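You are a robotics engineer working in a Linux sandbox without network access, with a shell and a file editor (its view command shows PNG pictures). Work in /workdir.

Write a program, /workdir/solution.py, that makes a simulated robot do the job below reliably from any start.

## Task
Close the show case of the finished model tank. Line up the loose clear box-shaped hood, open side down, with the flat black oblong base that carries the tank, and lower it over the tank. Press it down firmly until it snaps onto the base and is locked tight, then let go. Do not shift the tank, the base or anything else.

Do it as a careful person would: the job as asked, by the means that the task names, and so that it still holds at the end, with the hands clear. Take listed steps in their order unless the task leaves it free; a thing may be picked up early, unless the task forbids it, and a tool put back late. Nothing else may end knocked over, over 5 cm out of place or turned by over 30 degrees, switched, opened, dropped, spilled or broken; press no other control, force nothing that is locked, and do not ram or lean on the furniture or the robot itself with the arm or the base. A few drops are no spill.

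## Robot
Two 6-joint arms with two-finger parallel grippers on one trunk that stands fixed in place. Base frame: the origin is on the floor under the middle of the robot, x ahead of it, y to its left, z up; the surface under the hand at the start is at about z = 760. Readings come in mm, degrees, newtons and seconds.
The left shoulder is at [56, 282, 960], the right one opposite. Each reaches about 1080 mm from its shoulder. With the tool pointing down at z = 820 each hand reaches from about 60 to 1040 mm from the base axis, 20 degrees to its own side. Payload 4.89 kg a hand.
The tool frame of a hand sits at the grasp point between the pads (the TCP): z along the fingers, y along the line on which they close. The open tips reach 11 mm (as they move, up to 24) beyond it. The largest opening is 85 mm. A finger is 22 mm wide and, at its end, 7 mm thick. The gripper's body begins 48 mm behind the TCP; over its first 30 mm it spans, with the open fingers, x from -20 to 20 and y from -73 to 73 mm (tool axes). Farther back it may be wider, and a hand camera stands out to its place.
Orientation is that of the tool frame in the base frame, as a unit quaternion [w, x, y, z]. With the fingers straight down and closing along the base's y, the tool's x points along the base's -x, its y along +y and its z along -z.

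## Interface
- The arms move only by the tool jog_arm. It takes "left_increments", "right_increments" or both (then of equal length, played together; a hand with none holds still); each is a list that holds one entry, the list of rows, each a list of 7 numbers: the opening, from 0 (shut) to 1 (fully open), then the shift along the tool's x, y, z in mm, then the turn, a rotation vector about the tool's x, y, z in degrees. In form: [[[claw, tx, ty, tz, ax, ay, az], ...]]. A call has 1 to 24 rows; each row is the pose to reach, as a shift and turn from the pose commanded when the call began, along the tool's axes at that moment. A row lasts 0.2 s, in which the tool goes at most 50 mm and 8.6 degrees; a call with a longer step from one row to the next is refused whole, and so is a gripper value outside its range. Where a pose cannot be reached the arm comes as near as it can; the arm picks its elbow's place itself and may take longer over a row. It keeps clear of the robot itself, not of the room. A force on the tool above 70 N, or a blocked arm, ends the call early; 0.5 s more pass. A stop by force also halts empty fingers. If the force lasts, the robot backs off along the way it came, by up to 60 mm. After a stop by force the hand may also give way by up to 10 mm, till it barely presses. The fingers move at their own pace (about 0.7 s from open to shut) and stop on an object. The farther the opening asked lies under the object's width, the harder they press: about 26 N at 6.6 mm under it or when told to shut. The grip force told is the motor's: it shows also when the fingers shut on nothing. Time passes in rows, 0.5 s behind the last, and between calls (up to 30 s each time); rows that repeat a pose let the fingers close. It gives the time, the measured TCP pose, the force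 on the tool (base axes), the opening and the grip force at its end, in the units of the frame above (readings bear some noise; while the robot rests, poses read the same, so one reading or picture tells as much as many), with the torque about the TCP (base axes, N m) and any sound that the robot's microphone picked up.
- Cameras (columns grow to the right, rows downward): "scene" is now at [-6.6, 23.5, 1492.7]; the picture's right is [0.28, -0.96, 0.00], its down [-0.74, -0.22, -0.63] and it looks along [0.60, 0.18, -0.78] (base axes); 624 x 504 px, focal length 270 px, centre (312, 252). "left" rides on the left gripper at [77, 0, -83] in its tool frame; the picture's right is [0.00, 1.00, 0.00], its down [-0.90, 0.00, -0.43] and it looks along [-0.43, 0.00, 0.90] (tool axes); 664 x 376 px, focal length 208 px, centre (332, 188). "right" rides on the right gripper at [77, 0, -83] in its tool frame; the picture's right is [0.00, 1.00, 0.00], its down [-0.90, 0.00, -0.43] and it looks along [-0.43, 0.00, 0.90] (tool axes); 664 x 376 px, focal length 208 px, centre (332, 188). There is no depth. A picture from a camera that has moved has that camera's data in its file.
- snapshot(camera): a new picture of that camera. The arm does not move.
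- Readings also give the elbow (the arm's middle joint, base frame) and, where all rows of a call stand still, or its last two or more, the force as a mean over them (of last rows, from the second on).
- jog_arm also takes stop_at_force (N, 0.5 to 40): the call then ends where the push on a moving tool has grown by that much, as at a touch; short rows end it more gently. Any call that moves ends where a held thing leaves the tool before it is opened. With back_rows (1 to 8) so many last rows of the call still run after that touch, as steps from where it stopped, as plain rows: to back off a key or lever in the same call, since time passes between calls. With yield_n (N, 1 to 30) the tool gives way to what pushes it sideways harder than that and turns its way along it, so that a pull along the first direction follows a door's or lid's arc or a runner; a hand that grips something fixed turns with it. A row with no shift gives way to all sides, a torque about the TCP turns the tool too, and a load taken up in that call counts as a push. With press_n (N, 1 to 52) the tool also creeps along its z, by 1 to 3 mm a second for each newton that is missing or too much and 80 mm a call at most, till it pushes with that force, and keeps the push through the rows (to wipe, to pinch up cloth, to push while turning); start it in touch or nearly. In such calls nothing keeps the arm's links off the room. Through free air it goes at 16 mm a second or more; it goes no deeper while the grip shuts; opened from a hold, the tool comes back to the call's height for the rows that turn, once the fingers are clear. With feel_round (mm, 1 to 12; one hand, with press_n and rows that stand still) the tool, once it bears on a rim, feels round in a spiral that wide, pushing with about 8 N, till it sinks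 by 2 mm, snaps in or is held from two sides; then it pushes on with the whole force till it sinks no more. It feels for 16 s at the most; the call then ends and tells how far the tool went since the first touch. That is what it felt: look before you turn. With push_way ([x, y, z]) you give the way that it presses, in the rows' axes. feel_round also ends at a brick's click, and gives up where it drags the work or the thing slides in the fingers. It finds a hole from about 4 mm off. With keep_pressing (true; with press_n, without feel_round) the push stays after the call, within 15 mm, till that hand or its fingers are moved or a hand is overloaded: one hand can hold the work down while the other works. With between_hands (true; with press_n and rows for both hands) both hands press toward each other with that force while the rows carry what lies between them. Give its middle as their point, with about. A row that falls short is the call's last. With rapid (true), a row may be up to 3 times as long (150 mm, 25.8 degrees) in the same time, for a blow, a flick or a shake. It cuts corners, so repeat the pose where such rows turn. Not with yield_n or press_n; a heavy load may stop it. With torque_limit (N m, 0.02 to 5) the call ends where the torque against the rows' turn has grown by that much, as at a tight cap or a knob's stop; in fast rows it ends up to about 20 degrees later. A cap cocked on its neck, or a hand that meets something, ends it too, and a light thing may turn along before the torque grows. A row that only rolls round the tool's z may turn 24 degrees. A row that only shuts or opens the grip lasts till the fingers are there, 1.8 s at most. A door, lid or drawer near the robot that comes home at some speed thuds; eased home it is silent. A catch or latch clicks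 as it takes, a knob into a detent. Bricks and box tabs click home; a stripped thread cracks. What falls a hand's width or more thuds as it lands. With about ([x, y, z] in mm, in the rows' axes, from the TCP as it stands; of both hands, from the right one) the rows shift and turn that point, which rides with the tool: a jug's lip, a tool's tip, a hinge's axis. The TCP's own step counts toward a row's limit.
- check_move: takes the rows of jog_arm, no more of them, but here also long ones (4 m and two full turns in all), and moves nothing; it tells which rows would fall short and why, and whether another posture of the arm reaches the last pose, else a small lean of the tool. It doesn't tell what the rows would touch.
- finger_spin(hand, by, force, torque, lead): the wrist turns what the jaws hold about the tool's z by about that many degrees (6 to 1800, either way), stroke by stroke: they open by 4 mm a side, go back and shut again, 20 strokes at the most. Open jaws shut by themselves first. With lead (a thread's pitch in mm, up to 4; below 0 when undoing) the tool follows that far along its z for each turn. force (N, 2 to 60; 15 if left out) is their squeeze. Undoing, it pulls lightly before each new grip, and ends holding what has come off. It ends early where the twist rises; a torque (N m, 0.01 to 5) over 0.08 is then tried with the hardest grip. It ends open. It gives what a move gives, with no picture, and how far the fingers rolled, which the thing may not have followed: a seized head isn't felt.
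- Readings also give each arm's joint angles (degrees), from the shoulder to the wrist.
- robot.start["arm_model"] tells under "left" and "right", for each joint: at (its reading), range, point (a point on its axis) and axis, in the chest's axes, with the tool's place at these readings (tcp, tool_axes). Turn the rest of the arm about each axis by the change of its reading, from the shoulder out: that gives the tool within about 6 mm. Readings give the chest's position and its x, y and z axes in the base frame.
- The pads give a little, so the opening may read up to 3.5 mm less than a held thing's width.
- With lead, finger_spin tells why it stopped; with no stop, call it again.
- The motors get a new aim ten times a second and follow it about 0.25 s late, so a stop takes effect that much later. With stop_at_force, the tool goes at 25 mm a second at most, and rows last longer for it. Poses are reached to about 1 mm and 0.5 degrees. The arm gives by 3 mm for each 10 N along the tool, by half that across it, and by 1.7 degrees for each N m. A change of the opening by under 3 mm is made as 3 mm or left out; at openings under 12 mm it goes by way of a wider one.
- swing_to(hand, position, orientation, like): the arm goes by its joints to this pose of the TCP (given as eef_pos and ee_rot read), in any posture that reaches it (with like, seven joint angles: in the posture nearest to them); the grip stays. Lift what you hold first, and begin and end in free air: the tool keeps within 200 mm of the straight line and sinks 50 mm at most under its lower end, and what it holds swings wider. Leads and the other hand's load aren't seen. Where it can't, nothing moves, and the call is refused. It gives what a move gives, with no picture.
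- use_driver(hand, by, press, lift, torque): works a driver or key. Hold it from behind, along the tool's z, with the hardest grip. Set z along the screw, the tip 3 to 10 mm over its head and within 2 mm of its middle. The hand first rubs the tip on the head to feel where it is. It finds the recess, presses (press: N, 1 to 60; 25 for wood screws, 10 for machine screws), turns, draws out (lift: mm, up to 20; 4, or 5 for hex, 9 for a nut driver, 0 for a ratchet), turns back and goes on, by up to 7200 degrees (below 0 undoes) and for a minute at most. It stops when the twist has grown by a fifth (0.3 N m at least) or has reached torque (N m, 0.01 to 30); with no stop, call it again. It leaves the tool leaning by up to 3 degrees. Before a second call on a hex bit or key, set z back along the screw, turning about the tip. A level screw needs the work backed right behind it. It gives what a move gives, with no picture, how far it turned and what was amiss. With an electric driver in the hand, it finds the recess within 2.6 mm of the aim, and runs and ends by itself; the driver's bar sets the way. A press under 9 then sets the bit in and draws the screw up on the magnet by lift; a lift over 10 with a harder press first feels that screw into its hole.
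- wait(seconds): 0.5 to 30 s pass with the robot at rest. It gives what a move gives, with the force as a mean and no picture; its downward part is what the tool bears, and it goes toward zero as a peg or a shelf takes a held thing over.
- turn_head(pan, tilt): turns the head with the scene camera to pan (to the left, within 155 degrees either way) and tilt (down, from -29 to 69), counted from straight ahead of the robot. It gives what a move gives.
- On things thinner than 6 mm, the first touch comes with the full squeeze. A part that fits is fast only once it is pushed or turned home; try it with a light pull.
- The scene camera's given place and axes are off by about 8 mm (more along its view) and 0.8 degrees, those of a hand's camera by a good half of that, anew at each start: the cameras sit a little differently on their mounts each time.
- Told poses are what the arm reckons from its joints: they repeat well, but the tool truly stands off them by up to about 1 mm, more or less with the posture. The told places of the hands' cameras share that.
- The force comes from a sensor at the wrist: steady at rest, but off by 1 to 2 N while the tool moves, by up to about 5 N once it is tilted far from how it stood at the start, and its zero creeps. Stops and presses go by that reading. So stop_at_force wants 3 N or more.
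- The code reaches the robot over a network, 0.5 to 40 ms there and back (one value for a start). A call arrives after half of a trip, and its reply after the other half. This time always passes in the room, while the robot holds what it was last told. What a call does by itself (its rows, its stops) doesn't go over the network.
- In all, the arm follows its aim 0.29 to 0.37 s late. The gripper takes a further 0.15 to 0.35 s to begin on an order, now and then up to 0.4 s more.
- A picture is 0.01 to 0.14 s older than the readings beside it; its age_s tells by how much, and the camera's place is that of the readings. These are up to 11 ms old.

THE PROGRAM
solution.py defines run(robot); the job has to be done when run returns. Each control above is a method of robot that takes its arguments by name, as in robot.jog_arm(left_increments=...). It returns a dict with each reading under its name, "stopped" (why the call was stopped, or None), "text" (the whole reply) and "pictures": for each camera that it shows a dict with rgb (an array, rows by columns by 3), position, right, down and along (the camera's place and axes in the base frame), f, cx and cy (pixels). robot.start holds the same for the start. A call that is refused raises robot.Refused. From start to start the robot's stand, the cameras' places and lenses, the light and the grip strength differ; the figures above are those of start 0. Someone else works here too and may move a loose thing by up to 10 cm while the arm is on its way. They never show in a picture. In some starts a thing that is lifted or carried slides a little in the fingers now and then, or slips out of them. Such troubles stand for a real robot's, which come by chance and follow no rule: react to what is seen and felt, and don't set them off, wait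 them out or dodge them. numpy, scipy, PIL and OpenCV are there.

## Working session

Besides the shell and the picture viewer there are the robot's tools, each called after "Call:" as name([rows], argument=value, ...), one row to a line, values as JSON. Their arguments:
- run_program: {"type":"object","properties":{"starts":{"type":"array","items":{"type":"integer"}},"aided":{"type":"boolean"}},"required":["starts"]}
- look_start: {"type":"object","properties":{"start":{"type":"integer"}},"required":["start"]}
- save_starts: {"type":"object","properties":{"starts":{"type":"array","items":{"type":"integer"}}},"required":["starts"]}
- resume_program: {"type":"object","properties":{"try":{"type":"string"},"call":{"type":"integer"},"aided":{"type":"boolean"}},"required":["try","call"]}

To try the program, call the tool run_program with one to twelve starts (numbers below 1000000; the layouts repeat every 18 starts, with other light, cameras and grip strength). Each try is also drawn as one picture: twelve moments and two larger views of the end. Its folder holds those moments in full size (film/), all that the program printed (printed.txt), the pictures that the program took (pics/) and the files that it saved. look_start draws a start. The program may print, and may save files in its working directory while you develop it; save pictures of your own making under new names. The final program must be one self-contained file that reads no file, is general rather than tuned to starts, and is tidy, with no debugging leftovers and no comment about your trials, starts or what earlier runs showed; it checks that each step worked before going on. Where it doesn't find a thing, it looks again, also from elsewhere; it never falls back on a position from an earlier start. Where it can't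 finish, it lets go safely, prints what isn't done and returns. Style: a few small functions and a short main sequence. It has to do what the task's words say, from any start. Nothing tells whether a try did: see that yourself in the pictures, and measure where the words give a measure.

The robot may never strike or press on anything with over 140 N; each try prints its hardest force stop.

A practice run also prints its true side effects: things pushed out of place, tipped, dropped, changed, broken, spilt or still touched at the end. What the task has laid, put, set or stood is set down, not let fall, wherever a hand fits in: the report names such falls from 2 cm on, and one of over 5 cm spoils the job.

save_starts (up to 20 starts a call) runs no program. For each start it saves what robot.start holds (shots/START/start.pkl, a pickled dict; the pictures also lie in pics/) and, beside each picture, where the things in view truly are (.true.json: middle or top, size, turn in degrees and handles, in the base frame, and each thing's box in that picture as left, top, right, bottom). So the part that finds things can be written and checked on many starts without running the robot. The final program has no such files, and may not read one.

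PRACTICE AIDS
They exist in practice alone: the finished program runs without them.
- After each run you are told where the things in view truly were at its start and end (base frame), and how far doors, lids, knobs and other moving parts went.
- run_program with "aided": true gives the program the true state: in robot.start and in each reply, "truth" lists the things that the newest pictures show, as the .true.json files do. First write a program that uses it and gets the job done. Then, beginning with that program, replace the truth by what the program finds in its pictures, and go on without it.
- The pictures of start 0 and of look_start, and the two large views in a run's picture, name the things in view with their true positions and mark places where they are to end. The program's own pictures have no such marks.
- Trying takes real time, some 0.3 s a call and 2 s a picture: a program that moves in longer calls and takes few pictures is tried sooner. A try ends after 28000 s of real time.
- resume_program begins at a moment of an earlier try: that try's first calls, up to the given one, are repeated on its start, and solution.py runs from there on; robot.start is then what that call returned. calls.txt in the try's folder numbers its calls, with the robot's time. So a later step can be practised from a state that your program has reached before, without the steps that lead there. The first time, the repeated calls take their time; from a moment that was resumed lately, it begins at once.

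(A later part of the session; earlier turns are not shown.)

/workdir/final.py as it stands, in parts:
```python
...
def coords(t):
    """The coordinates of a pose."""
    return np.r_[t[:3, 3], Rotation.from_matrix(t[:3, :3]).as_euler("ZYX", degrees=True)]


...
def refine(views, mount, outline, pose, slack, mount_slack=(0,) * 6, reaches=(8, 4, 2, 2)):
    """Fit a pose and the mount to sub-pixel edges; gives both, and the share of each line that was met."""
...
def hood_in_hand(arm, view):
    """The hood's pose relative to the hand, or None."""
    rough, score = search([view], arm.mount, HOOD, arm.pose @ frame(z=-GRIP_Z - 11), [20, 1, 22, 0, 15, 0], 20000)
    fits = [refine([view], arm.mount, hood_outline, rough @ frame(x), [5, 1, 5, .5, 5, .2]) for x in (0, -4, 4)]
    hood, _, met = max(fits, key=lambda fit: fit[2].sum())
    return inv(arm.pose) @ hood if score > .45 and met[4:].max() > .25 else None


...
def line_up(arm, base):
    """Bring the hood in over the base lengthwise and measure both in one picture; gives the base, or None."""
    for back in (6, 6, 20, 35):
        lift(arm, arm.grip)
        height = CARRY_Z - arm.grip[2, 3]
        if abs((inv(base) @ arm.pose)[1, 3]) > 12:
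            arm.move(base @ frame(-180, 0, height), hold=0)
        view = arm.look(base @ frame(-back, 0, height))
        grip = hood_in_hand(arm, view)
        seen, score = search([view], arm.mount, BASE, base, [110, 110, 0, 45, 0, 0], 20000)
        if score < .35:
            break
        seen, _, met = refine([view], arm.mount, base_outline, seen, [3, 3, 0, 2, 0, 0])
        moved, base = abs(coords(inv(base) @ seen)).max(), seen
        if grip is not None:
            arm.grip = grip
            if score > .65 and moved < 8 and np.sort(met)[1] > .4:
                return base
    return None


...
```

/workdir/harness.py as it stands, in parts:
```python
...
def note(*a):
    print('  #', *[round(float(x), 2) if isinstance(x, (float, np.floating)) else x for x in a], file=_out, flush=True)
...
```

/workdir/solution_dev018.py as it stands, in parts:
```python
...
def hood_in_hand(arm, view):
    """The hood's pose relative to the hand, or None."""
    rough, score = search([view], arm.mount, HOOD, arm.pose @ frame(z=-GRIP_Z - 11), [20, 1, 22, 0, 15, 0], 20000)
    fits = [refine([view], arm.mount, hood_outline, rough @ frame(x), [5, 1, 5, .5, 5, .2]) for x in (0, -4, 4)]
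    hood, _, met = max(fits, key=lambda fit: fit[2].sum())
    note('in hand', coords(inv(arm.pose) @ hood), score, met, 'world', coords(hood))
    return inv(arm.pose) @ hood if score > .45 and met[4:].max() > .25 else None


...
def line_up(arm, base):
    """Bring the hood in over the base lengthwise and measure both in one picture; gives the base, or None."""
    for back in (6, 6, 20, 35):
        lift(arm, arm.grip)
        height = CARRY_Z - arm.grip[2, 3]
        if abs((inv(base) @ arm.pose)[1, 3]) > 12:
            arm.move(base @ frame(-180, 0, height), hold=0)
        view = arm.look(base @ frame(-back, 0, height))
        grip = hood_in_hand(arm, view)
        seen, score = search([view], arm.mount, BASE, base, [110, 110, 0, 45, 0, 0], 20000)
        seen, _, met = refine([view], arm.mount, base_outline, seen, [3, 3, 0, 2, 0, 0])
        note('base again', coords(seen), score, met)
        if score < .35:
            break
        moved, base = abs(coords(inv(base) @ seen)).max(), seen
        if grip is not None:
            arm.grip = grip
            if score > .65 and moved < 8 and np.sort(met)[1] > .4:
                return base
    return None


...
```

Call:
run_program(starts=[39,40,41,42,43,44,45,46,47,48,49,50])

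```text
start 39: the program ran to its end; ended at 67 s after 47 calls; force stops 0; side effects: none; picture: runs/019_start39/film.png
truly, at the start (base frame, mm): show case middle [830.0, 80.0, 766.0], turned 90.0 degrees; model tank hull middle [814.0, 364.0, 771.0], turned 87.0 degrees; model turret middle [565.0, 388.0, 773.0], turned 92.0 degrees; grey turret tray middle [565.0, 335.0, 768.0], turned 90.0 degrees; model turret middle [565.0, 336.0, 773.0], turned 92.0 degrees; model tank hull middle [809.0, 310.0, 771.0], turned 88.0 degrees; model turret middle [565.0, 283.0, 773.0], turned 91.0 degrees; model tank hull middle [804.0, 499.0, 771.0], turned 85.0 degrees; dusting brush middle [688.0, 205.0, 765.0], turned 94.0 degrees; foil offcut middle [692.0, 548.0, 760.0], its own corners [[720.0, 509.0, 760.0], [711.0, 593.0, 760.0], [667.0, 589.0, 760.0], [665.0, 503.0, 760.0]], 100% lying open; foil snippet middle [734.0, 542.0, 760.0], its own corners [[742.0, 533.0, 760.0], [744.0, 549.0, 760.0], [726.0, 551.0, 760.0], [724.0, 535.0, 760.0]], 100% lying open; inspection stamp middle [540.0, -150.0, 794.0], turned 98.0 degrees; foil snippet middle [735.0, 562.0, 760.0], its own corners [[745.0, 558.0, 760.0], [743.0, 570.0, 760.0], [725.0, 566.0, 760.0], [727.0, 554.0, 760.0]], 100% lying open; ink pad middle [575.0, -250.0, 768.0], turned 90.0 degrees; show case hood middle [670.0, -50.0, 786.0], turned 90.0 degrees; magnifying glass middle [590.0, 575.0, 769.0], turned 102.0 degrees
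truly, at the end (base frame, mm): show case middle [830.0, 78.0, 766.0], turned 90.0 degrees; show case hood middle [830.0, 78.0, 794.0], turned 90.0 degrees; model turret middle [846.0, 78.0, 796.0], turned 90.0 degrees; finished model tank middle [815.0, 78.0, 783.0], turned 90.0 degrees; nearly empty bag of model parts middle [825.0, 196.0, 765.0]; dusting brush middle [688.0, 205.0, 765.0], turned 94.0 degrees; model tank hull middle [809.0, 310.0, 771.0], turned 88.0 degrees; bench scale tare button middle [898.0, -166.0, 779.0], slid to -0.0 (shut 0.0, open 2.0); model tank hull middle [814.0, 364.0, 771.0], turned 87.0 degrees; masking tape middle [555.0, 165.0, 772.0], turned 110.0 degrees; zero button middle [518.0, 60.0, 807.0], slid to -0.0 (shut 0.0, open 4.0); count button middle [518.0, 25.0, 807.0], slid to -0.0 (shut 0.0, open 5.0); tally counter middle [523.0, 40.0, 782.0], turned 90.0 degrees; bench scale middle [815.0, -225.0, 769.0], turned 93.0 degrees; ink pad middle [575.0, -250.0, 768.0], turned 90.0 degrees; model turret middle [565.0, 283.0, 773.0], turned 91.0 degrees
truly, parts that move: count button slides from 0 (shut) to 5 (open) mm: -0 at the start, -0 to -0 on the way, -0 at the end; zero button slides from 0 (shut) to 4 (open) mm: -0 at the start, -0 to -0 on the way, -0 at the end; bench scale tare button slides from 0 (shut) to 2 (open) mm: -0 at the start, -0 to -0 on the way, -0 at the end

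start 40: the program ran to its end; ended at 73 s after 52 calls; force stops 0; side effects: none; picture: runs/019_start40/film.png
truly, at the start (base frame, mm): show case middle [880.0, 80.0, 766.0], turned 90.0 degrees; inspection stamp middle [590.0, -150.0, 794.0], turned 98.0 degrees; ink pad middle [625.0, -250.0, 768.0], turned 90.0 degrees; masking tape middle [605.0, 165.0, 772.0], turned 110.0 degrees; model turret middle [615.0, 283.0, 773.0], turned 91.0 degrees; zero button middle [568.0, 60.0, 807.0], slid to -0.0 (shut 0.0, open 4.0); show case hood middle [720.0, -50.0, 786.0], turned 90.0 degrees; model turret middle [615.0, 336.0, 773.0], turned 92.0 degrees; count button middle [568.0, 25.0, 807.0], slid to -0.0 (shut 0.0, open 5.0); grey turret tray middle [615.0, 335.0, 768.0], turned 90.0 degrees; dusting brush middle [738.0, 205.0, 765.0], turned 94.0 degrees; tally counter middle [573.0, 40.0, 782.0], turned 90.0 degrees; model turret middle [615.0, 388.0, 773.0], turned 92.0 degrees; bench scale middle [865.0, -225.0, 769.0], turned 93.0 degrees; model turret middle [895.0, 80.0, 796.0], turned 90.0 degrees; model tank hull middle [859.0, 310.0, 771.0], turned 88.0 degrees
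truly, at the end (base frame, mm): show case middle [881.0, 78.0, 766.0], turned 90.0 degrees; show case hood middle [881.0, 78.0, 794.0], turned 90.0 degrees; model turret middle [896.0, 78.0, 796.0], turned 90.0 degrees; finished model tank middle [866.0, 78.0, 783.0], turned 90.0 degrees; nearly empty bag of model parts middle [875.0, 196.0, 765.0]; dusting brush middle [738.0, 205.0, 765.0], turned 94.0 degrees; model tank hull middle [859.0, 310.0, 771.0], turned 88.0 degrees; bench scale tare button middle [948.0, -166.0, 779.0], slid to -0.0 (shut 0.0, open 2.0); model tank hull middle [864.0, 364.0, 771.0], turned 87.0 degrees; masking tape middle [605.0, 165.0, 772.0], turned 110.0 degrees; zero button middle [568.0, 60.0, 807.0], slid to -0.0 (shut 0.0, open 4.0); count button middle [568.0, 25.0, 807.0], slid to -0.0 (shut 0.0, open 5.0); tally counter middle [573.0, 40.0, 782.0], turned 90.0 degrees; bench scale middle [865.0, -225.0, 769.0], turned 93.0 degrees; model turret middle [615.0, 283.0, 773.0], turned 91.0 degrees; inspection stamp middle [590.0, -150.0, 794.0], turned 98.0 degrees
truly, parts that move: zero button slides from 0 (shut) to 4 (open) mm: -0 at the start, -0 to -0 on the way, -0 at the end; count button slides from 0 (shut) to 5 (open) mm: -0 at the start, -0 to -0 on the way, -0 at the end; bench scale tare button slides from 0 (shut) to 2 (open) mm: -0 at the start, -0 to -0 on the way, -0 at the end

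start 41: the program ran to its end; ended at 71 s after 52 calls; force stops 0; side effects: none; picture: runs/019_start41/film.png
truly, at the start (base frame, mm): show case middle [780.0, 80.0, 766.0], turned 90.0 degrees; inspection stamp middle [490.0, -150.0, 794.0], turned 98.0 degrees; ink pad middle [525.0, -250.0, 768.0], turned 90.0 degrees; dusting brush middle [638.0, 205.0, 765.0], turned 94.0 degrees; model turret middle [515.0, 283.0, 773.0], turned 91.0 degrees; show case hood middle [620.0, -50.0, 786.0], turned 90.0 degrees; model tank hull middle [759.0, 310.0, 771.0], turned 88.0 degrees; model turret middle [515.0, 336.0, 773.0], turned 92.0 degrees; grey turret tray middle [515.0, 335.0, 768.0], turned 90.0 degrees; masking tape middle [505.0, 165.0, 772.0], turned 110.0 degrees; model tank hull middle [764.0, 364.0, 771.0], turned 87.0 degrees; model turret middle [515.0, 388.0, 773.0], turned 92.0 degrees; nearly empty bag of model parts middle [775.0, 196.0, 765.0]; count button middle [468.0, 25.0, 807.0], slid to -0.0 (shut 0.0, open 5.0); model turret middle [795.0, 80.0, 796.0], turned 90.0 degrees; zero button middle [468.0, 60.0, 807.0], slid to -0.0 (shut 0.0, open 4.0)
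truly, at the end (base frame, mm): show case middle [781.0, 78.0, 766.0], turned 90.0 degrees; show case hood middle [781.0, 78.0, 794.0], turned 90.0 degrees; model turret middle [796.0, 79.0, 796.0], turned 90.0 degrees; finished model tank middle [766.0, 79.0, 783.0], turned 90.0 degrees; nearly empty bag of model parts middle [775.0, 196.0, 765.0]; dusting brush middle [638.0, 205.0, 765.0], turned 94.0 degrees; model tank hull middle [759.0, 310.0, 771.0], turned 88.0 degrees; bench scale tare button middle [848.0, -166.0, 779.0], slid to -0.0 (shut 0.0, open 2.0); model tank hull middle [764.0, 364.0, 771.0], turned 87.0 degrees; masking tape middle [505.0, 165.0, 772.0], turned 110.0 degrees; zero button middle [468.0, 60.0, 807.0], slid to -0.0 (shut 0.0, open 4.0); count button middle [468.0, 25.0, 807.0], slid to -0.0 (shut 0.0, open 5.0); bench scale middle [765.0, -225.0, 769.0], turned 93.0 degrees; tally counter middle [473.0, 40.0, 782.0], turned 90.0 degrees; ink pad middle [525.0, -250.0, 768.0], turned 90.0 degrees; model turret middle [515.0, 283.0, 773.0], turned 91.0 degrees
truly, parts that move: count button slides from 0 (shut) to 5 (open) mm: -0 at the start, -0 to -0 on the way, -0 at the end; zero button slides from 0 (shut) to 4 (open) mm: -0 at the start, -0 to -0 on the way, -0 at the end; bench scale tare button slides from 0 (shut) to 2 (open) mm: -0 at the start, -0 to -0 on the way, -0 at the end

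start 42: the program ran to its end; ended at 64 s after 47 calls; force stops 0; side effects: none; picture: runs/019_start42/film.png
truly, at the start (base frame, mm): show case middle [780.0, 130.0, 766.0], turned 90.0 degrees; inspection stamp middle [490.0, -100.0, 794.0], turned 98.0 degrees; ink pad middle [525.0, -200.0, 768.0], turned 90.0 degrees; model turret middle [515.0, 333.0, 773.0], turned 91.0 degrees; model turret middle [515.0, 386.0, 773.0], turned 92.0 degrees; grey turret tray middle [515.0, 385.0, 768.0], turned 90.0 degrees; show case hood middle [620.0, 0.0, 786.0], turned 90.0 degrees; model turret middle [515.0, 438.0, 773.0], turned 92.0 degrees; masking tape middle [505.0, 215.0, 772.0], turned 110.0 degrees; dusting brush middle [638.0, 255.0, 765.0], turned 94.0 degrees; count button middle [468.0, 75.0, 807.0], slid to -0.0 (shut 0.0, open 5.0); zero button middle [468.0, 110.0, 807.0], slid to -0.0 (shut 0.0, open 4.0); bench scale middle [765.0, -175.0, 769.0], turned 93.0 degrees; model tank hull middle [759.0, 360.0, 771.0], turned 88.0 degrees; tally counter middle [473.0, 90.0, 782.0], turned 90.0 degrees; model tank hull middle [764.0, 414.0, 771.0], turned 87.0 degrees
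truly, at the end (base frame, mm): show case middle [780.0, 129.0, 766.0], turned 90.0 degrees; show case hood middle [780.0, 129.0, 794.0], turned 90.0 degrees; model turret middle [796.0, 129.0, 796.0], turned 90.0 degrees; finished model tank middle [765.0, 129.0, 783.0], turned 90.0 degrees; nearly empty bag of model parts middle [775.0, 246.0, 765.0]; dusting brush middle [638.0, 255.0, 765.0], turned 94.0 degrees; model tank hull middle [759.0, 360.0, 771.0], turned 88.0 degrees; bench scale tare button middle [848.0, -116.0, 779.0], slid to -0.0 (shut 0.0, open 2.0); model tank hull middle [764.0, 414.0, 771.0], turned 87.0 degrees; masking tape middle [505.0, 215.0, 772.0], turned 110.0 degrees; count button middle [468.0, 75.0, 807.0], slid to -0.0 (shut 0.0, open 5.0); tally counter middle [473.0, 90.0, 782.0], turned 90.0 degrees; bench scale middle [765.0, -175.0, 769.0], turned 93.0 degrees; model turret middle [515.0, 333.0, 773.0], turned 91.0 degrees; inspection stamp middle [490.0, -100.0, 794.0], turned 98.0 degrees; ink pad middle [525.0, -200.0, 768.0], turned 90.0 degrees
truly, parts that move: count button slides from 0 (shut) to 5 (open) mm: -0 at the start, -0 to -0 on the way, -0 at the end; zero button slides from 0 (shut) to 4 (open) mm: -0 at the start, -0 to -0 on the way, -0 at the end; bench scale tare button slides from 0 (shut) to 2 (open) mm: -0 at the start, -0 to -0 on the way, -0 at the end

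start 43: the program ran to its end; ended at 64 s after 47 calls; force stops 0; side effects: none; picture: runs/019_start43/film.png
truly, at the start (base frame, mm): show case middle [830.0, 80.0, 766.0], turned 90.0 degrees; inspection stamp middle [540.0, -150.0, 794.0], turned 98.0 degrees; model turret middle [565.0, 283.0, 773.0], turned 91.0 degrees; masking tape middle [555.0, 165.0, 772.0], turned 110.0 degrees; model turret middle [565.0, 336.0, 773.0], turned 92.0 degrees; grey turret tray middle [565.0, 335.0, 768.0], turned 90.0 degrees; dusting brush middle [688.0, 205.0, 765.0], turned 94.0 degrees; ink pad middle [575.0, -250.0, 768.0], turned 90.0 degrees; model turret middle [565.0, 388.0, 773.0], turned 92.0 degrees; zero button middle [518.0, 60.0, 807.0], slid to -0.0 (shut 0.0, open 4.0); count button middle [518.0, 25.0, 807.0], slid to -0.0 (shut 0.0, open 5.0); show case hood middle [670.0, -50.0, 786.0], turned 90.0 degrees; tally counter middle [523.0, 40.0, 782.0], turned 90.0 degrees; model tank hull middle [809.0, 310.0, 771.0], turned 88.0 degrees; nearly empty bag of model parts middle [825.0, 196.0, 765.0]; model tank hull middle [814.0, 364.0, 771.0], turned 87.0 degrees
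truly, at the end (base frame, mm): show case middle [832.0, 78.0, 766.0], turned 90.0 degrees; show case hood middle [832.0, 78.0, 794.0], turned 90.0 degrees; model turret middle [847.0, 78.0, 796.0], turned 90.0 degrees; finished model tank middle [817.0, 79.0, 783.0], turned 90.0 degrees; nearly empty bag of model parts middle [825.0, 196.0, 765.0]; dusting brush middle [688.0, 205.0, 765.0], turned 94.0 degrees; model tank hull middle [809.0, 310.0, 771.0], turned 88.0 degrees; bench scale tare button middle [898.0, -166.0, 779.0], slid to -0.0 (shut 0.0, open 2.0); model tank hull middle [814.0, 364.0, 771.0], turned 87.0 degrees; masking tape middle [555.0, 165.0, 772.0], turned 110.0 degrees; zero button middle [518.0, 60.0, 807.0], slid to -0.0 (shut 0.0, open 4.0); count button middle [518.0, 25.0, 807.0], slid to -0.0 (shut 0.0, open 5.0); bench scale middle [815.0, -225.0, 769.0], turned 93.0 degrees; tally counter middle [523.0, 40.0, 782.0], turned 90.0 degrees; ink pad middle [575.0, -250.0, 768.0], turned 90.0 degrees; model turret middle [565.0, 283.0, 773.0], turned 91.0 degrees
truly, parts that move: zero button slides from 0 (shut) to 4 (open) mm: -0 at the start, -0 to -0 on the way, -0 at the end; count button slides from 0 (shut) to 5 (open) mm: -0 at the start, -0 to -0 on the way, -0 at the end; bench scale tare button slides from 0 (shut) to 2 (open) mm: -0 at the start, -0 to -0 on the way, -0 at the end

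start 44: the program ran to its end; ended at 66 s after 47 calls; force stops 0; side effects: none; picture: runs/019_start44/film.png
truly, at the start (base frame, mm): show case middle [880.0, 80.0, 766.0], turned 90.0 degrees; ink pad middle [625.0, -250.0, 768.0], turned 90.0 degrees; inspection stamp middle [590.0, -150.0, 794.0], turned 98.0 degrees; zero button middle [568.0, 60.0, 807.0], slid to -0.0 (shut 0.0, open 4.0); masking tape middle [605.0, 165.0, 772.0], turned 110.0 degrees; count button middle [568.0, 25.0, 807.0], slid to -0.0 (shut 0.0, open 5.0); model turret middle [615.0, 283.0, 773.0], turned 91.0 degrees; tally counter middle [573.0, 40.0, 782.0], turned 90.0 degrees; model turret middle [615.0, 336.0, 773.0], turned 92.0 degrees; grey turret tray middle [615.0, 335.0, 768.0], turned 90.0 degrees; show case hood middle [720.0, -50.0, 786.0], turned 90.0 degrees; model turret middle [615.0, 388.0, 773.0], turned 92.0 degrees; dusting brush middle [738.0, 205.0, 765.0], turned 94.0 degrees; bench scale middle [865.0, -225.0, 769.0], turned 93.0 degrees
truly, at the end (base frame, mm): show case middle [881.0, 79.0, 766.0], turned 90.0 degrees; show case hood middle [881.0, 79.0, 794.0], turned 90.0 degrees; model turret middle [897.0, 79.0, 796.0], turned 90.0 degrees; finished model tank middle [866.0, 79.0, 783.0], turned 90.0 degrees; nearly empty bag of model parts middle [875.0, 196.0, 765.0]; dusting brush middle [738.0, 205.0, 765.0], turned 94.0 degrees; model tank hull middle [859.0, 310.0, 771.0], turned 88.0 degrees; bench scale tare button middle [948.0, -166.0, 779.0], slid to -0.0 (shut 0.0, open 2.0); model tank hull middle [864.0, 364.0, 771.0], turned 87.0 degrees; masking tape middle [605.0, 165.0, 772.0], turned 110.0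 degrees; zero button middle [568.0, 60.0, 807.0], slid to -0.0 (shut 0.0, open 4.0); count button middle [568.0, 25.0, 807.0], slid to -0.0 (shut 0.0, open 5.0); tally counter middle [573.0, 40.0, 782.0], turned 90.0 degrees; bench scale middle [865.0, -225.0, 769.0], turned 93.0 degrees; inspection stamp middle [590.0, -150.0, 794.0], turned 98.0 degrees; ink pad middle [625.0, -250.0, 768.0], turned 90.0 degrees
truly, parts that move: zero button slides from 0 (shut) to 4 (open) mm: -0 at the start, -0 to -0 on the way, -0 at the end; count button slides from 0 (shut) to 5 (open) mm: -0 at the start, -0 to -0 on the way, -0 at the end; bench scale tare button slides from 0 (shut) to 2 (open) mm: -0 at the start, -0 to -0 on the way, -0 at the end

start 45: the program ran to its end; ended at 68 s after 47 calls; force stops 0; side effects: none; picture: runs/019_start45/film.png
truly, at the start (base frame, mm): show case middle [780.0, 80.0, 766.0], turned 90.0 degrees; model tank hull middle [764.0, 364.0, 771.0], turned 87.0 degrees; bench scale middle [765.0, -225.0, 769.0], turned 93.0 degrees; model tank hull middle [759.0, 310.0, 771.0], turned 88.0 degrees; show case hood middle [620.0, -50.0, 786.0], turned 90.0 degrees; model tank hull middle [754.0, 499.0, 771.0], turned 85.0 degrees; ink pad middle [525.0, -250.0, 768.0], turned 90.0 degrees; bench scale tare button middle [848.0, -166.0, 779.0], slid to -0.0 (shut 0.0, open 2.0); dusting brush middle [638.0, 205.0, 765.0], turned 94.0 degrees; inspection stamp middle [490.0, -150.0, 794.0], turned 98.0 degrees; grey turret tray middle [515.0, 335.0, 768.0], turned 90.0 degrees; foil snippet middle [684.0, 542.0, 760.0], its own corners [[692.0, 533.0, 760.0], [694.0, 549.0, 760.0], [676.0, 551.0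, 760.0], [674.0, 535.0, 760.0]], 100% lying open; model turret middle [515.0, 388.0, 773.0], turned 92.0 degrees; foil offcut middle [642.0, 548.0, 760.0], its own corners [[670.0, 509.0, 760.0], [661.0, 593.0, 760.0], [617.0, 589.0, 760.0], [615.0, 503.0, 760.0]], 100% lying open; model turret middle [515.0, 336.0, 773.0], turned 92.0 degrees; nearly empty bag of model parts middle [775.0, 196.0, 765.0]
truly, at the end (base frame, mm): show case middle [781.0, 79.0, 766.0], turned 90.0 degrees; show case hood middle [781.0, 79.0, 794.0], turned 90.0 degrees; model turret middle [796.0, 79.0, 796.0], turned 90.0 degrees; finished model tank middle [766.0, 79.0, 783.0], turned 90.0 degrees; nearly empty bag of model parts middle [775.0, 196.0, 765.0]; dusting brush middle [638.0, 205.0, 765.0], turned 94.0 degrees; model tank hull middle [759.0, 310.0, 771.0], turned 88.0 degrees; bench scale tare button middle [848.0, -166.0, 779.0], slid to -0.0 (shut 0.0, open 2.0); model tank hull middle [764.0, 364.0, 771.0], turned 87.0 degrees; masking tape middle [505.0, 165.0, 772.0], turned 110.0 degrees; zero button middle [468.0, 60.0, 807.0], slid to -0.0 (shut 0.0, open 4.0); count button middle [468.0, 25.0, 807.0], slid to -0.0 (shut 0.0, open 5.0); bench scale middle [765.0, -225.0, 769.0], turned 93.0 degrees; tally counter middle [473.0, 40.0, 782.0], turned 90.0 degrees; ink pad middle [525.0, -250.0, 768.0], turned 90.0 degrees; model turret middle [515.0, 283.0, 773.0], turned 91.0 degrees
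truly, parts that move: bench scale tare button slides from 0 (shut) to 2 (open) mm: -0 at the start, -0 to -0 on the way, -0 at the end; count button slides from 0 (shut) to 5 (open) mm: -0 at the start, -0 to -0 on the way, -0 at the end; zero button slides from 0 (shut) to 4 (open) mm: -0 at the start, -0 to -0 on the way, -0 at the end

start 46: the program ran to its end; ended at 65 s after 47 calls; force stops 0; side effects: none; picture: runs/019_start46/film.png
truly, at the start (base frame, mm): show case middle [780.0, 130.0, 766.0], turned 90.0 degrees; dusting brush middle [638.0, 255.0, 765.0], turned 94.0 degrees; model tank hull middle [759.0, 360.0, 771.0], turned 88.0 degrees; inspection stamp middle [490.0, -100.0, 794.0], turned 98.0 degrees; model turret middle [515.0, 333.0, 773.0], turned 91.0 degrees; grey turret tray middle [515.0, 385.0, 768.0], turned 90.0 degrees; masking tape middle [505.0, 215.0, 772.0], turned 110.0 degrees; model turret middle [515.0, 386.0, 773.0], turned 92.0 degrees; nearly empty bag of model parts middle [775.0, 246.0, 765.0]; model tank hull middle [764.0, 414.0, 771.0], turned 87.0 degrees; ink pad middle [525.0, -200.0, 768.0], turned 90.0 degrees; show case hood middle [620.0, 0.0, 786.0], turned 90.0 degrees; model turret middle [515.0, 438.0, 773.0], turned 92.0 degrees; model turret middle [795.0, 130.0, 796.0], turned 90.0 degrees; finished model tank middle [765.0, 130.0, 783.0], turned 90.0 degrees; zero button middle [468.0, 110.0, 807.0], slid to -0.0 (shut 0.0, open 4.0)
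truly, at the end (base frame, mm): show case middle [781.0, 129.0, 766.0], turned 90.0 degrees; show case hood middle [781.0, 129.0, 794.0], turned 90.0 degrees; model turret middle [797.0, 129.0, 796.0], turned 90.0 degrees; finished model tank middle [766.0, 129.0, 783.0], turned 90.0 degrees; nearly empty bag of model parts middle [775.0, 246.0, 765.0]; dusting brush middle [638.0, 255.0, 765.0], turned 94.0 degrees; model tank hull middle [759.0, 360.0, 771.0], turned 88.0 degrees; bench scale tare button middle [848.0, -116.0, 779.0], slid to -0.0 (shut 0.0, open 2.0); model tank hull middle [764.0, 414.0, 771.0], turned 87.0 degrees; masking tape middle [505.0, 215.0, 772.0], turned 110.0 degrees; count button middle [468.0, 75.0, 807.0], slid to -0.0 (shut 0.0, open 5.0); tally counter middle [473.0, 90.0, 782.0], turned 90.0 degrees; bench scale middle [765.0, -175.0, 769.0], turned 93.0 degrees; model turret middle [515.0, 333.0, 773.0], turned 91.0 degrees; inspection stamp middle [490.0, -100.0, 794.0], turned 98.0 degrees; ink pad middle [525.0, -200.0, 768.0], turned 90.0 degrees
truly, parts that move: zero button slides from 0 (shut) to 4 (open) mm: -0 at the start, -0 to -0 on the way, -0 at the end; count button slides from 0 (shut) to 5 (open) mm: -0 at the start, -0 to -0 on the way, -0 at the end; bench scale tare button slides from 0 (shut) to 2 (open) mm: -0 at the start, -0 to -0 on the way, -0 at the end

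start 47: the program ran to its end; ended at 65 s after 47 calls; force stops 0; side effects: none; picture: runs/019_start47/film.png
truly, at the start (base frame, mm): show case middle [830.0, 80.0, 766.0], turned 90.0 degrees; ink pad middle [575.0, -250.0, 768.0], turned 90.0 degrees; inspection stamp middle [540.0, -150.0, 794.0], turned 98.0 degrees; model turret middle [565.0, 336.0, 773.0], turned 92.0 degrees; model turret middle [565.0, 283.0, 773.0], turned 91.0 degrees; grey turret tray middle [565.0, 335.0, 768.0], turned 90.0 degrees; model turret middle [565.0, 388.0, 773.0], turned 92.0 degrees; show case hood middle [670.0, -50.0, 786.0], turned 90.0 degrees; dusting brush middle [688.0, 205.0, 765.0], turned 94.0 degrees; bench scale middle [815.0, -225.0, 769.0], turned 93.0 degrees; masking tape middle [555.0, 165.0, 772.0], turned 110.0 degrees; model tank hull middle [809.0, 310.0, 771.0], turned 88.0 degrees; model tank hull middle [814.0, 364.0, 771.0], turned 87.0 degrees; count button middle [518.0, 25.0, 807.0], slid to -0.0 (shut 0.0, open 5.0); zero button middle [518.0, 60.0, 807.0], slid to -0.0 (shut 0.0, open 4.0); nearly empty bag of model parts middle [825.0, 196.0, 765.0]
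truly, at the end (base frame, mm): show case middle [831.0, 78.0, 766.0], turned 90.0 degrees; show case hood middle [831.0, 78.0, 794.0], turned 90.0 degrees; model turret middle [846.0, 78.0, 796.0], turned 90.0 degrees; finished model tank middle [816.0, 78.0, 783.0], turned 90.0 degrees; nearly empty bag of model parts middle [825.0, 196.0, 765.0]; dusting brush middle [688.0, 205.0, 765.0], turned 94.0 degrees; model tank hull middle [809.0, 310.0, 771.0], turned 88.0 degrees; bench scale tare button middle [898.0, -166.0, 779.0], slid to -0.0 (shut 0.0, open 2.0); model tank hull middle [814.0, 364.0, 771.0], turned 87.0 degrees; masking tape middle [555.0, 165.0, 772.0], turned 110.0 degrees; zero button middle [518.0, 60.0, 807.0], slid to -0.0 (shut 0.0, open 4.0); count button middle [518.0, 25.0, 807.0], slid to -0.0 (shut 0.0, open 5.0); tally counter middle [523.0, 40.0, 782.0], turned 90.0 degrees; bench scale middle [815.0, -225.0, 769.0], turned 93.0 degrees; ink pad middle [575.0, -250.0, 768.0], turned 90.0 degrees; model turret middle [565.0, 283.0, 773.0], turned 91.0 degrees
truly, parts that move: count button slides from 0 (shut) to 5 (open) mm: -0 at the start, -0 to -0 on the way, -0 at the end; zero button slides from 0 (shut) to 4 (open) mm: -0 at the start, -0 to -0 on the way, -0 at the end; bench scale tare button slides from 0 (shut) to 2 (open) mm: -0 at the start, -0 to -0 on the way, -0 at the end

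start 48: the program ran to its end; ended at 64 s after 47 calls; force stops 0; side effects: none; picture: runs/019_start48/film.png
truly, at the start (base frame, mm): show case middle [780.0, 80.0, 766.0], turned 90.0 degrees; ink pad middle [525.0, -250.0, 768.0], turned 90.0 degrees; bench scale middle [765.0, -225.0, 769.0], turned 93.0 degrees; model tank hull middle [759.0, 310.0, 771.0], turned 88.0 degrees; model tank hull middle [764.0, 364.0, 771.0], turned 87.0 degrees; inspection stamp middle [490.0, -150.0, 794.0], turned 98.0 degrees; dusting brush middle [638.0, 205.0, 765.0], turned 94.0 degrees; show case hood middle [620.0, -50.0, 786.0], turned 90.0 degrees; nearly empty bag of model parts middle [775.0, 196.0, 765.0]; grey turret tray middle [515.0, 335.0, 768.0], turned 90.0 degrees; bench scale tare button middle [848.0, -166.0, 779.0], slid to -0.0 (shut 0.0, open 2.0); model turret middle [515.0, 283.0, 773.0], turned 91.0 degrees; model turret middle [795.0, 80.0, 796.0], turned 90.0 degrees; model turret middle [515.0, 336.0, 773.0], turned 92.0 degrees; finished model tank middle [765.0, 80.0, 783.0], turned 90.0 degrees; model turret middle [515.0, 388.0, 773.0], turned 92.0 degrees
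truly, at the end (base frame, mm): show case middle [781.0, 78.0, 766.0], turned 90.0 degrees; show case hood middle [781.0, 78.0, 794.0], turned 90.0 degrees; model turret middle [796.0, 78.0, 796.0], turned 90.0 degrees; finished model tank middle [766.0, 78.0, 783.0], turned 90.0 degrees; nearly empty bag of model parts middle [775.0, 196.0, 765.0]; dusting brush middle [638.0, 205.0, 765.0], turned 94.0 degrees; model tank hull middle [759.0, 310.0, 771.0], turned 88.0 degrees; bench scale tare button middle [848.0, -166.0, 779.0], slid to -0.0 (shut 0.0, open 2.0); model tank hull middle [764.0, 364.0, 771.0], turned 87.0 degrees; masking tape middle [505.0, 165.0, 772.0], turned 110.0 degrees; zero button middle [468.0, 60.0, 807.0], slid to -0.0 (shut 0.0, open 4.0); count button middle [468.0, 25.0, 807.0], slid to -0.0 (shut 0.0, open 5.0); bench scale middle [765.0, -225.0, 769.0], turned 93.0 degrees; tally counter middle [473.0, 40.0, 782.0], turned 90.0 degrees; ink pad middle [525.0, -250.0, 768.0], turned 90.0 degrees; model turret middle [515.0, 283.0, 773.0], turned 91.0 degrees
truly, parts that move: bench scale tare button slides from 0 (shut) to 2 (open) mm: -0 at the start, -0 to -0 on the way, -0 at the end; count button slides from 0 (shut) to 5 (open) mm: -0 at the start, -0 to -0 on the way, -0 at the end; zero button slides from 0 (shut) to 4 (open) mm: -0 at the start, -0 to -0 on the way, -0 at the end

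start 49: the program ran to its end; ended at 66 s after 47 calls; force stops 0; side effects: none; picture: runs/019_start49/film.png
truly, at the start (base frame, mm): show case middle [780.0, 130.0, 766.0], turned 90.0 degrees; masking tape middle [505.0, 215.0, 772.0], turned 110.0 degrees; dusting brush middle [638.0, 255.0, 765.0], turned 94.0 degrees; model turret middle [515.0, 333.0, 773.0], turned 91.0 degrees; inspection stamp middle [490.0, -100.0, 794.0], turned 98.0 degrees; zero button middle [468.0, 110.0, 807.0], slid to -0.0 (shut 0.0, open 4.0); ink pad middle [525.0, -200.0, 768.0], turned 90.0 degrees; model turret middle [515.0, 386.0, 773.0], turned 92.0 degrees; grey turret tray middle [515.0, 385.0, 768.0], turned 90.0 degrees; count button middle [468.0, 75.0, 807.0], slid to -0.0 (shut 0.0, open 5.0); tally counter middle [473.0, 90.0, 782.0], turned 90.0 degrees; show case hood middle [620.0, 0.0, 786.0], turned 90.0 degrees; model turret middle [515.0, 438.0, 773.0], turned 92.0 degrees; model turret middle [795.0, 130.0, 796.0], turned 90.0 degrees; nearly empty bag of model parts middle [775.0, 246.0, 765.0]; model tank hull middle [759.0, 360.0, 771.0], turned 88.0 degrees
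truly, at the end (base frame, mm): show case middle [781.0, 129.0, 766.0], turned 90.0 degrees; show case hood middle [781.0, 129.0, 794.0], turned 90.0 degrees; model turret middle [796.0, 129.0, 796.0], turned 90.0 degrees; finished model tank middle [766.0, 129.0, 783.0], turned 90.0 degrees; nearly empty bag of model parts middle [775.0, 246.0, 765.0]; dusting brush middle [638.0, 255.0, 765.0], turned 94.0 degrees; model tank hull middle [759.0, 360.0, 771.0], turned 88.0 degrees; bench scale tare button middle [848.0, -116.0, 779.0], slid to -0.0 (shut 0.0, open 2.0); model tank hull middle [764.0, 414.0, 771.0], turned 87.0 degrees; masking tape middle [505.0, 215.0, 772.0], turned 110.0 degrees; count button middle [468.0, 75.0, 807.0], slid to -0.0 (shut 0.0, open 5.0); bench scale middle [765.0, -175.0, 769.0], turned 93.0 degrees; tally counter middle [473.0, 90.0, 782.0], turned 90.0 degrees; model turret middle [515.0, 333.0, 773.0], turned 91.0 degrees; inspection stamp middle [490.0, -100.0, 794.0], turned 98.0 degrees; ink pad middle [525.0, -200.0, 768.0], turned 90.0 degrees
truly, parts that move: zero button slides from 0 (shut) to 4 (open) mm: -0 at the start, -0 to -0 on the way, -0 at the end; count button slides from 0 (shut) to 5 (open) mm: -0 at the start, -0 to -0 on the way, -0 at the end; bench scale tare button slides from 0 (shut) to 2 (open) mm: -0 at the start, -0 to -0 on the way, -0 at the end

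start 50: the program ran to its end; ended at 74 s after 52 calls; force stops 0; side effects: none; picture: runs/019_start50/film.png
truly, at the start (base frame, mm): show case middle [830.0, 80.0, 766.0], turned 90.0 degrees; masking tape middle [555.0, 165.0, 772.0], turned 110.0 degrees; model turret middle [565.0, 284.0, 773.0], turned 91.0 degrees; model turret middle [565.0, 336.0, 773.0], turned 92.0 degrees; zero button middle [518.0, 60.0, 807.0], slid to -0.0 (shut 0.0, open 4.0); dusting brush middle [688.0, 205.0, 765.0], turned 94.0 degrees; grey turret tray middle [565.0, 335.0, 768.0], turned 90.0 degrees; count button middle [518.0, 25.0, 807.0], slid to -0.0 (shut 0.0, open 5.0); model turret middle [565.0, 388.0, 773.0], turned 92.0 degrees; tally counter middle [522.0, 40.0, 782.0], turned 90.0 degrees; ink pad middle [575.0, -250.0, 768.0], turned 90.0 degrees; inspection stamp middle [540.0, -150.0, 794.0], turned 98.0 degrees; model tank hull middle [809.0, 310.0, 771.0], turned 88.0 degrees; model turret middle [845.0, 80.0, 796.0], turned 90.0 degrees; nearly empty bag of model parts middle [825.0, 196.0, 765.0]; finished model tank middle [815.0, 80.0, 783.0], turned 90.0 degrees
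truly, at the end (base frame, mm): show case middle [831.0, 79.0, 766.0], turned 90.0 degrees; show case hood middle [831.0, 79.0, 794.0], turned 90.0 degrees; model turret middle [846.0, 79.0, 796.0], turned 90.0 degrees; finished model tank middle [816.0, 79.0, 783.0], turned 90.0 degrees; nearly empty bag of model parts middle [825.0, 196.0, 765.0]; dusting brush middle [688.0, 205.0, 765.0], turned 94.0 degrees; model tank hull middle [809.0, 310.0, 771.0], turned 88.0 degrees; bench scale tare button middle [898.0, -165.0, 779.0], slid to -0.0 (shut 0.0, open 2.0); model tank hull middle [814.0, 364.0, 771.0], turned 87.0 degrees; masking tape middle [555.0, 165.0, 772.0], turned 110.0 degrees; zero button middle [518.0, 60.0, 807.0], slid to -0.0 (shut 0.0, open 4.0); count button middle [518.0, 25.0, 807.0], slid to -0.0 (shut 0.0, open 5.0); bench scale middle [815.0, -225.0, 769.0], turned 93.0 degrees; tally counter middle [522.0, 40.0, 782.0], turned 90.0 degrees; ink pad middle [575.0, -250.0, 768.0], turned 90.0 degrees; model turret middle [565.0, 284.0, 773.0], turned 91.0 degrees
truly, parts that move: zero button slides from 0 (shut) to 4 (open) mm: -0 at the start, -0 to -0 on the way, -0 at the end; count button slides from 0 (shut) to 5 (open) mm: -0 at the start, -0 to -0 on the way, -0 at the end; bench scale tare button slides from 0 (shut) to 2 (open) mm: -0 at the start, -0 to -0 on the way, -0 at the end
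```

```bash
cd /workdir && cat runs/019_start*/printed.txt | head; cut -c1-170 runs/019_start40/calls.txt; for s in 41 50 42; do echo == $s; awk '{print $1,$2,$3,$4,$5}' runs/019_start$s/calls.txt | cut -c1-50 | tr '\n' '|' | cut -c1-2600; echo; done; ls runs/019_start40/pics | head -50
```

```text
1 2.3 s jog_arm
2 4.2 s jog_arm
3 4.3 s snapshot
4 5.9 s jog_arm
5 5.9 s snapshot
6 9.5 s jog_arm
7 9.6 s snapshot
8 11.0 s jog_arm
9 11.0 s snapshot
10 13.1 s jog_arm
11 13.1 s snapshot
12 16.4 s jog_arm
13 16.4 s snapshot
14 19.5 s jog_arm
15 19.5 s snapshot
16 21.1 s jog_arm
17 21.2 s snapshot
18 24.5 s jog_arm
19 24.5 s snapshot
20 26.0 s jog_arm
21 26.0 s snapshot
22 28.2 s jog_arm
23 28.2 s snapshot
24 29.6 s jog_arm
25 29.6 s snapshot
26 30.8 s jog_arm
27 34.2 s jog_arm
28 36.1 s jog_arm
29 36.1 s snapshot
30 38.2 s jog_arm
31 39.6 s jog_arm
32 41.4 s jog_arm
33 41.5 s snapshot
34 44.0 s jog_arm
35 47.6 s jog_arm
36 48.8 s jog_arm
37 49.9 s jog_arm
38 49.9 s snapshot
39 52.3 s jog_arm
40 55.7 s jog_arm
41 56.7 s jog_arm
42 57.8 s jog_arm
43 59.4 s jog_arm
44 61.0 s jog_arm
45 62.6 s jog_arm
46 64.3 s jog_arm
47 65.9 s jog_arm
48 67.9 s jog_arm
49 69.8 s jog_arm
50 71.2 s jog_arm
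51 71.2 s snapshot
52 72.6 s jog_arm
== 41
1 2.1 s jog_arm |2 4.2 s jog_arm |3 4.3 s snapshot |4 6.0 s jog_arm |5 6.0 s snapshot |6 9.6 s jog_arm |7 9.6 s snapshot |8 11.1 s jog_arm |9 11.1 s snapshot |10 13.1 s jog_arm |11 13.2 s snapshot |12 16.4 s jog_arm |13 16.4 s snapshot |14 19.0 s jog_arm |15 19.1 s snapshot |16 20.7 s jog_arm |17 20.7 s snapshot |18 24.0 s jog_arm |19 24.1 s snapshot |20 25.5 s jog_arm |21 25.5 s snapshot |22 27.4 s jog_arm |23 27.4 s snapshot |24 28.9 s jog_arm |25 28.9 s snapshot |26 30.1 s jog_arm |27 33.6 s jog_arm |28 35.4 s jog_arm |29 35.4 s snapshot |30 37.3 s jog_arm |31 38.8 s jog_arm |32 40.6 s jog_arm |33 40.6 s snapshot |34 42.9 s jog_arm |35 46.5 s jog_arm |36 47.8 s jog_arm |37 48.8 s jog_arm |38 48.8 s snapshot |39 50.9 s jog_arm |40 54.5 s jog_arm |41 55.6 s jog_arm |42 56.6 s jog_arm |43 58.2 s jog_arm |44 59.9 s jog_arm |45 61.5 s jog_arm |46 63.1 s jog_arm |47 64.8 s jog_arm |48 66.8 s jog_arm |49 68.6 s jog_arm |50 70.1 s jog_arm |51 70.1 s snapshot |52 71.5 s jog_arm |

== 50
1 1.9 s jog_arm |2 3.9 s jog_arm |3 3.9 s snapshot |4 5.7 s jog_arm |5 5.7 s snapshot |6 9.6 s jog_arm |7 9.7 s snapshot |8 11.2 s jog_arm |9 11.3 s snapshot |10 13.4 s jog_arm |11 13.4 s snapshot |12 16.8 s jog_arm |13 16.8 s snapshot |14 19.6 s jog_arm |15 19.7 s snapshot |16 21.4 s jog_arm |17 21.5 s snapshot |18 24.5 s jog_arm |19 24.6 s snapshot |20 26.1 s jog_arm |21 26.1 s snapshot |22 28.4 s jog_arm |23 28.4 s snapshot |24 29.9 s jog_arm |25 30.0 s snapshot |26 31.3 s jog_arm |27 34.8 s jog_arm |28 37.0 s jog_arm |29 37.0 s snapshot |30 39.2 s jog_arm |31 40.7 s jog_arm |32 42.6 s jog_arm |33 42.7 s snapshot |34 45.0 s jog_arm |35 48.3 s jog_arm |36 49.6 s jog_arm |37 50.8 s jog_arm |38 50.8 s snapshot |39 53.1 s jog_arm |40 56.7 s jog_arm |41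 57.8 s jog_arm |42 58.9 s jog_arm |43 60.6 s jog_arm |44 62.3 s jog_arm |45 64.1 s jog_arm |46 65.8 s jog_arm |47 67.5 s jog_arm |48 69.6 s jog_arm |49 71.3 s jog_arm |50 72.9 s jog_arm |51 72.9 s snapshot |52 74.4 s jog_arm |

== 42
1 2.5 s jog_arm |2 4.9 s jog_arm |3 4.9 s snapshot |4 6.6 s jog_arm |5 6.6 s snapshot |6 9.8 s jog_arm |7 9.8 s snapshot |8 11.3 s jog_arm |9 11.3 s snapshot |10 13.4 s jog_arm |11 13.4 s snapshot |12 16.6 s jog_arm |13 16.6 s snapshot |14 19.6 s jog_arm |15 19.6 s snapshot |16 21.2 s jog_arm |17 21.2 s snapshot |18 24.6 s jog_arm |19 24.6 s snapshot |20 26.1 s jog_arm |21 26.1 s snapshot |22 28.0 s jog_arm |23 28.0 s snapshot |24 29.4 s jog_arm |25 29.4 s snapshot |26 30.6 s jog_arm |27 34.1 s jog_arm |28 36.1 s jog_arm |29 36.1 s snapshot |30 38.2 s jog_arm |31 39.6 s jog_arm |32 41.5 s jog_arm |33 41.5 s snapshot |34 43.4 s jog_arm |35 46.8 s jog_arm |36 47.9 s jog_arm |37 48.9 s jog_arm |38 50.5 s jog_arm |39 52.2 s jog_arm |40 53.8 s jog_arm |41 55.4 s jog_arm |42 57.1 s jog_arm |43 59.1 s jog_arm |44 60.9 s jog_arm |45 62.4 s jog_arm |46 62.4 s snapshot |47 63.8 s jog_arm |

000_left.json
000_left.png
000_right.json
000_right.png
000_scene.json
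000_scene.png
003_left.json
003_left.png
006_left.json
006_left.png
008_left.json
008_left.png
011_left.json
011_left.png
013_left.json
013_left.png
016_left.json
016_left.png
018_left.json
018_left.png
020_left.json
020_left.png
023_left.json
023_left.png
025_left.json
025_left.png
027_left.json
027_left.png
030_left.json
030_left.png
035_left.json
035_left.png
040_left.json
040_left.png
046_left.json
046_left.png
062_left.json
062_left.png
```

View /workdir/runs/019_start40/film.png

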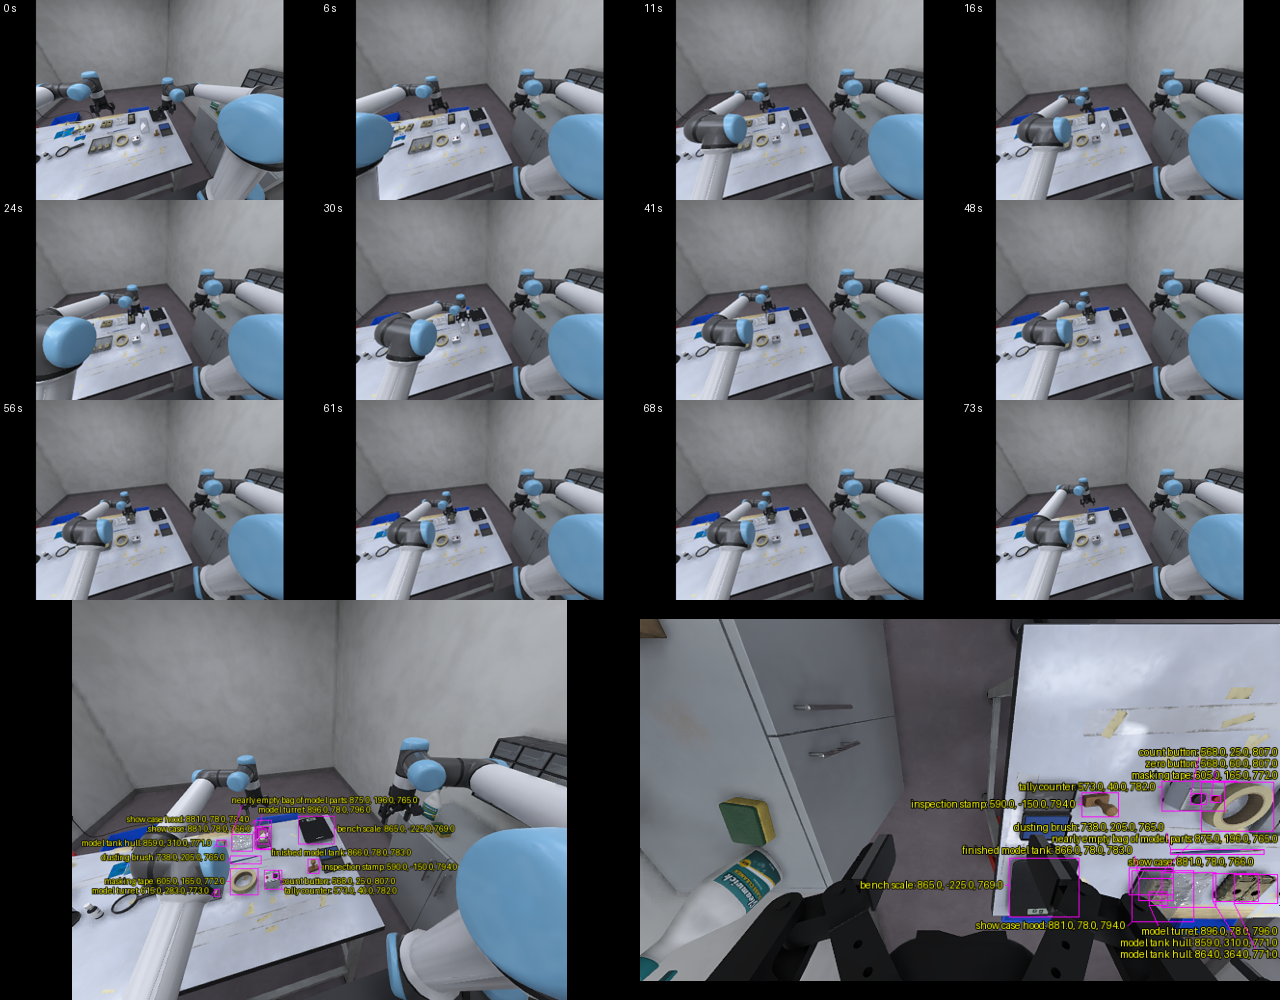

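```bash
cd /workdir && cat harness.py
```

```text
import pickle
np.set_printoptions(precision=2, suppress=True, linewidth=200)
_out = open('out.txt', 'w'); _log = []; _T = {}
def note(*a):
    print('  #', *[round(float(x), 2) if isinstance(x, (float, np.floating)) else x for x in a], file=_out, flush=True)
class _Spy:
    def __init__(s, r): s.r, s.start, s.Refused, s.last, s.n = r, r.start, r.Refused, r.start, 0
    def __getattr__(s, name):
        def call(**kw):
            r = getattr(s.r, name)(**kw); s.n += 1
            if name == 'snapshot':
                _log.append(dict(r, last=s.last, n=s.n)); print(s.n, 'pic', len(_log) - 1, file=_out)
            elif 'left_eef_pos' in r:
                s.last = r
                print(s.n, r['time'], r['left_eef_pos'], 'F', r['left_ft_force'], r['left_gripper_width'], r['left_finger_force'],
                      *[f'{k}={v}' for k, v in kw.items() if 'incr' not in k], (r['stopped'] or '')[:70], r.get('heard', ''), file=_out, flush=True)
            for t in r.get('truth', []):
                if t['name'] in ('show case', 'show case hood', 'finished model tank'):
                    v = (t['centre'], t['yaw'], t['tilt'])
                    if _T.get(t['name']) != v: print('     T', t['name'], v, file=_out, flush=True)
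                    _T[t['name']] = v
            return r
        return call
_run = run
def run(robot):
    try: _run(_Spy(robot))
    finally: pickle.dump(_log, open('log.pkl', 'wb'))
```

```bash
cd /workdir && cat > mkdev.py <<'EOF'
s = open('final.py').read()
def after(key, line):
    global s
    assert s.count(key) == 1, key
    i = s.index('\n', s.index(key)) + 1
    s = s[:i] + line + '\n' + s[i:]
after('hood, _, met = max(fits', "    note('in hand', coords(inv(arm.pose) @ hood), score, met, 'world', coords(hood))")
after('seen, _, met = refine([view], arm.mount, base_outline', "        note('base again', coords(seen), score, met)")
open('solution.py', 'w').write(s + open('harness.py').read())
EOF
python3 mkdev.py
```

```text
(no output)
```

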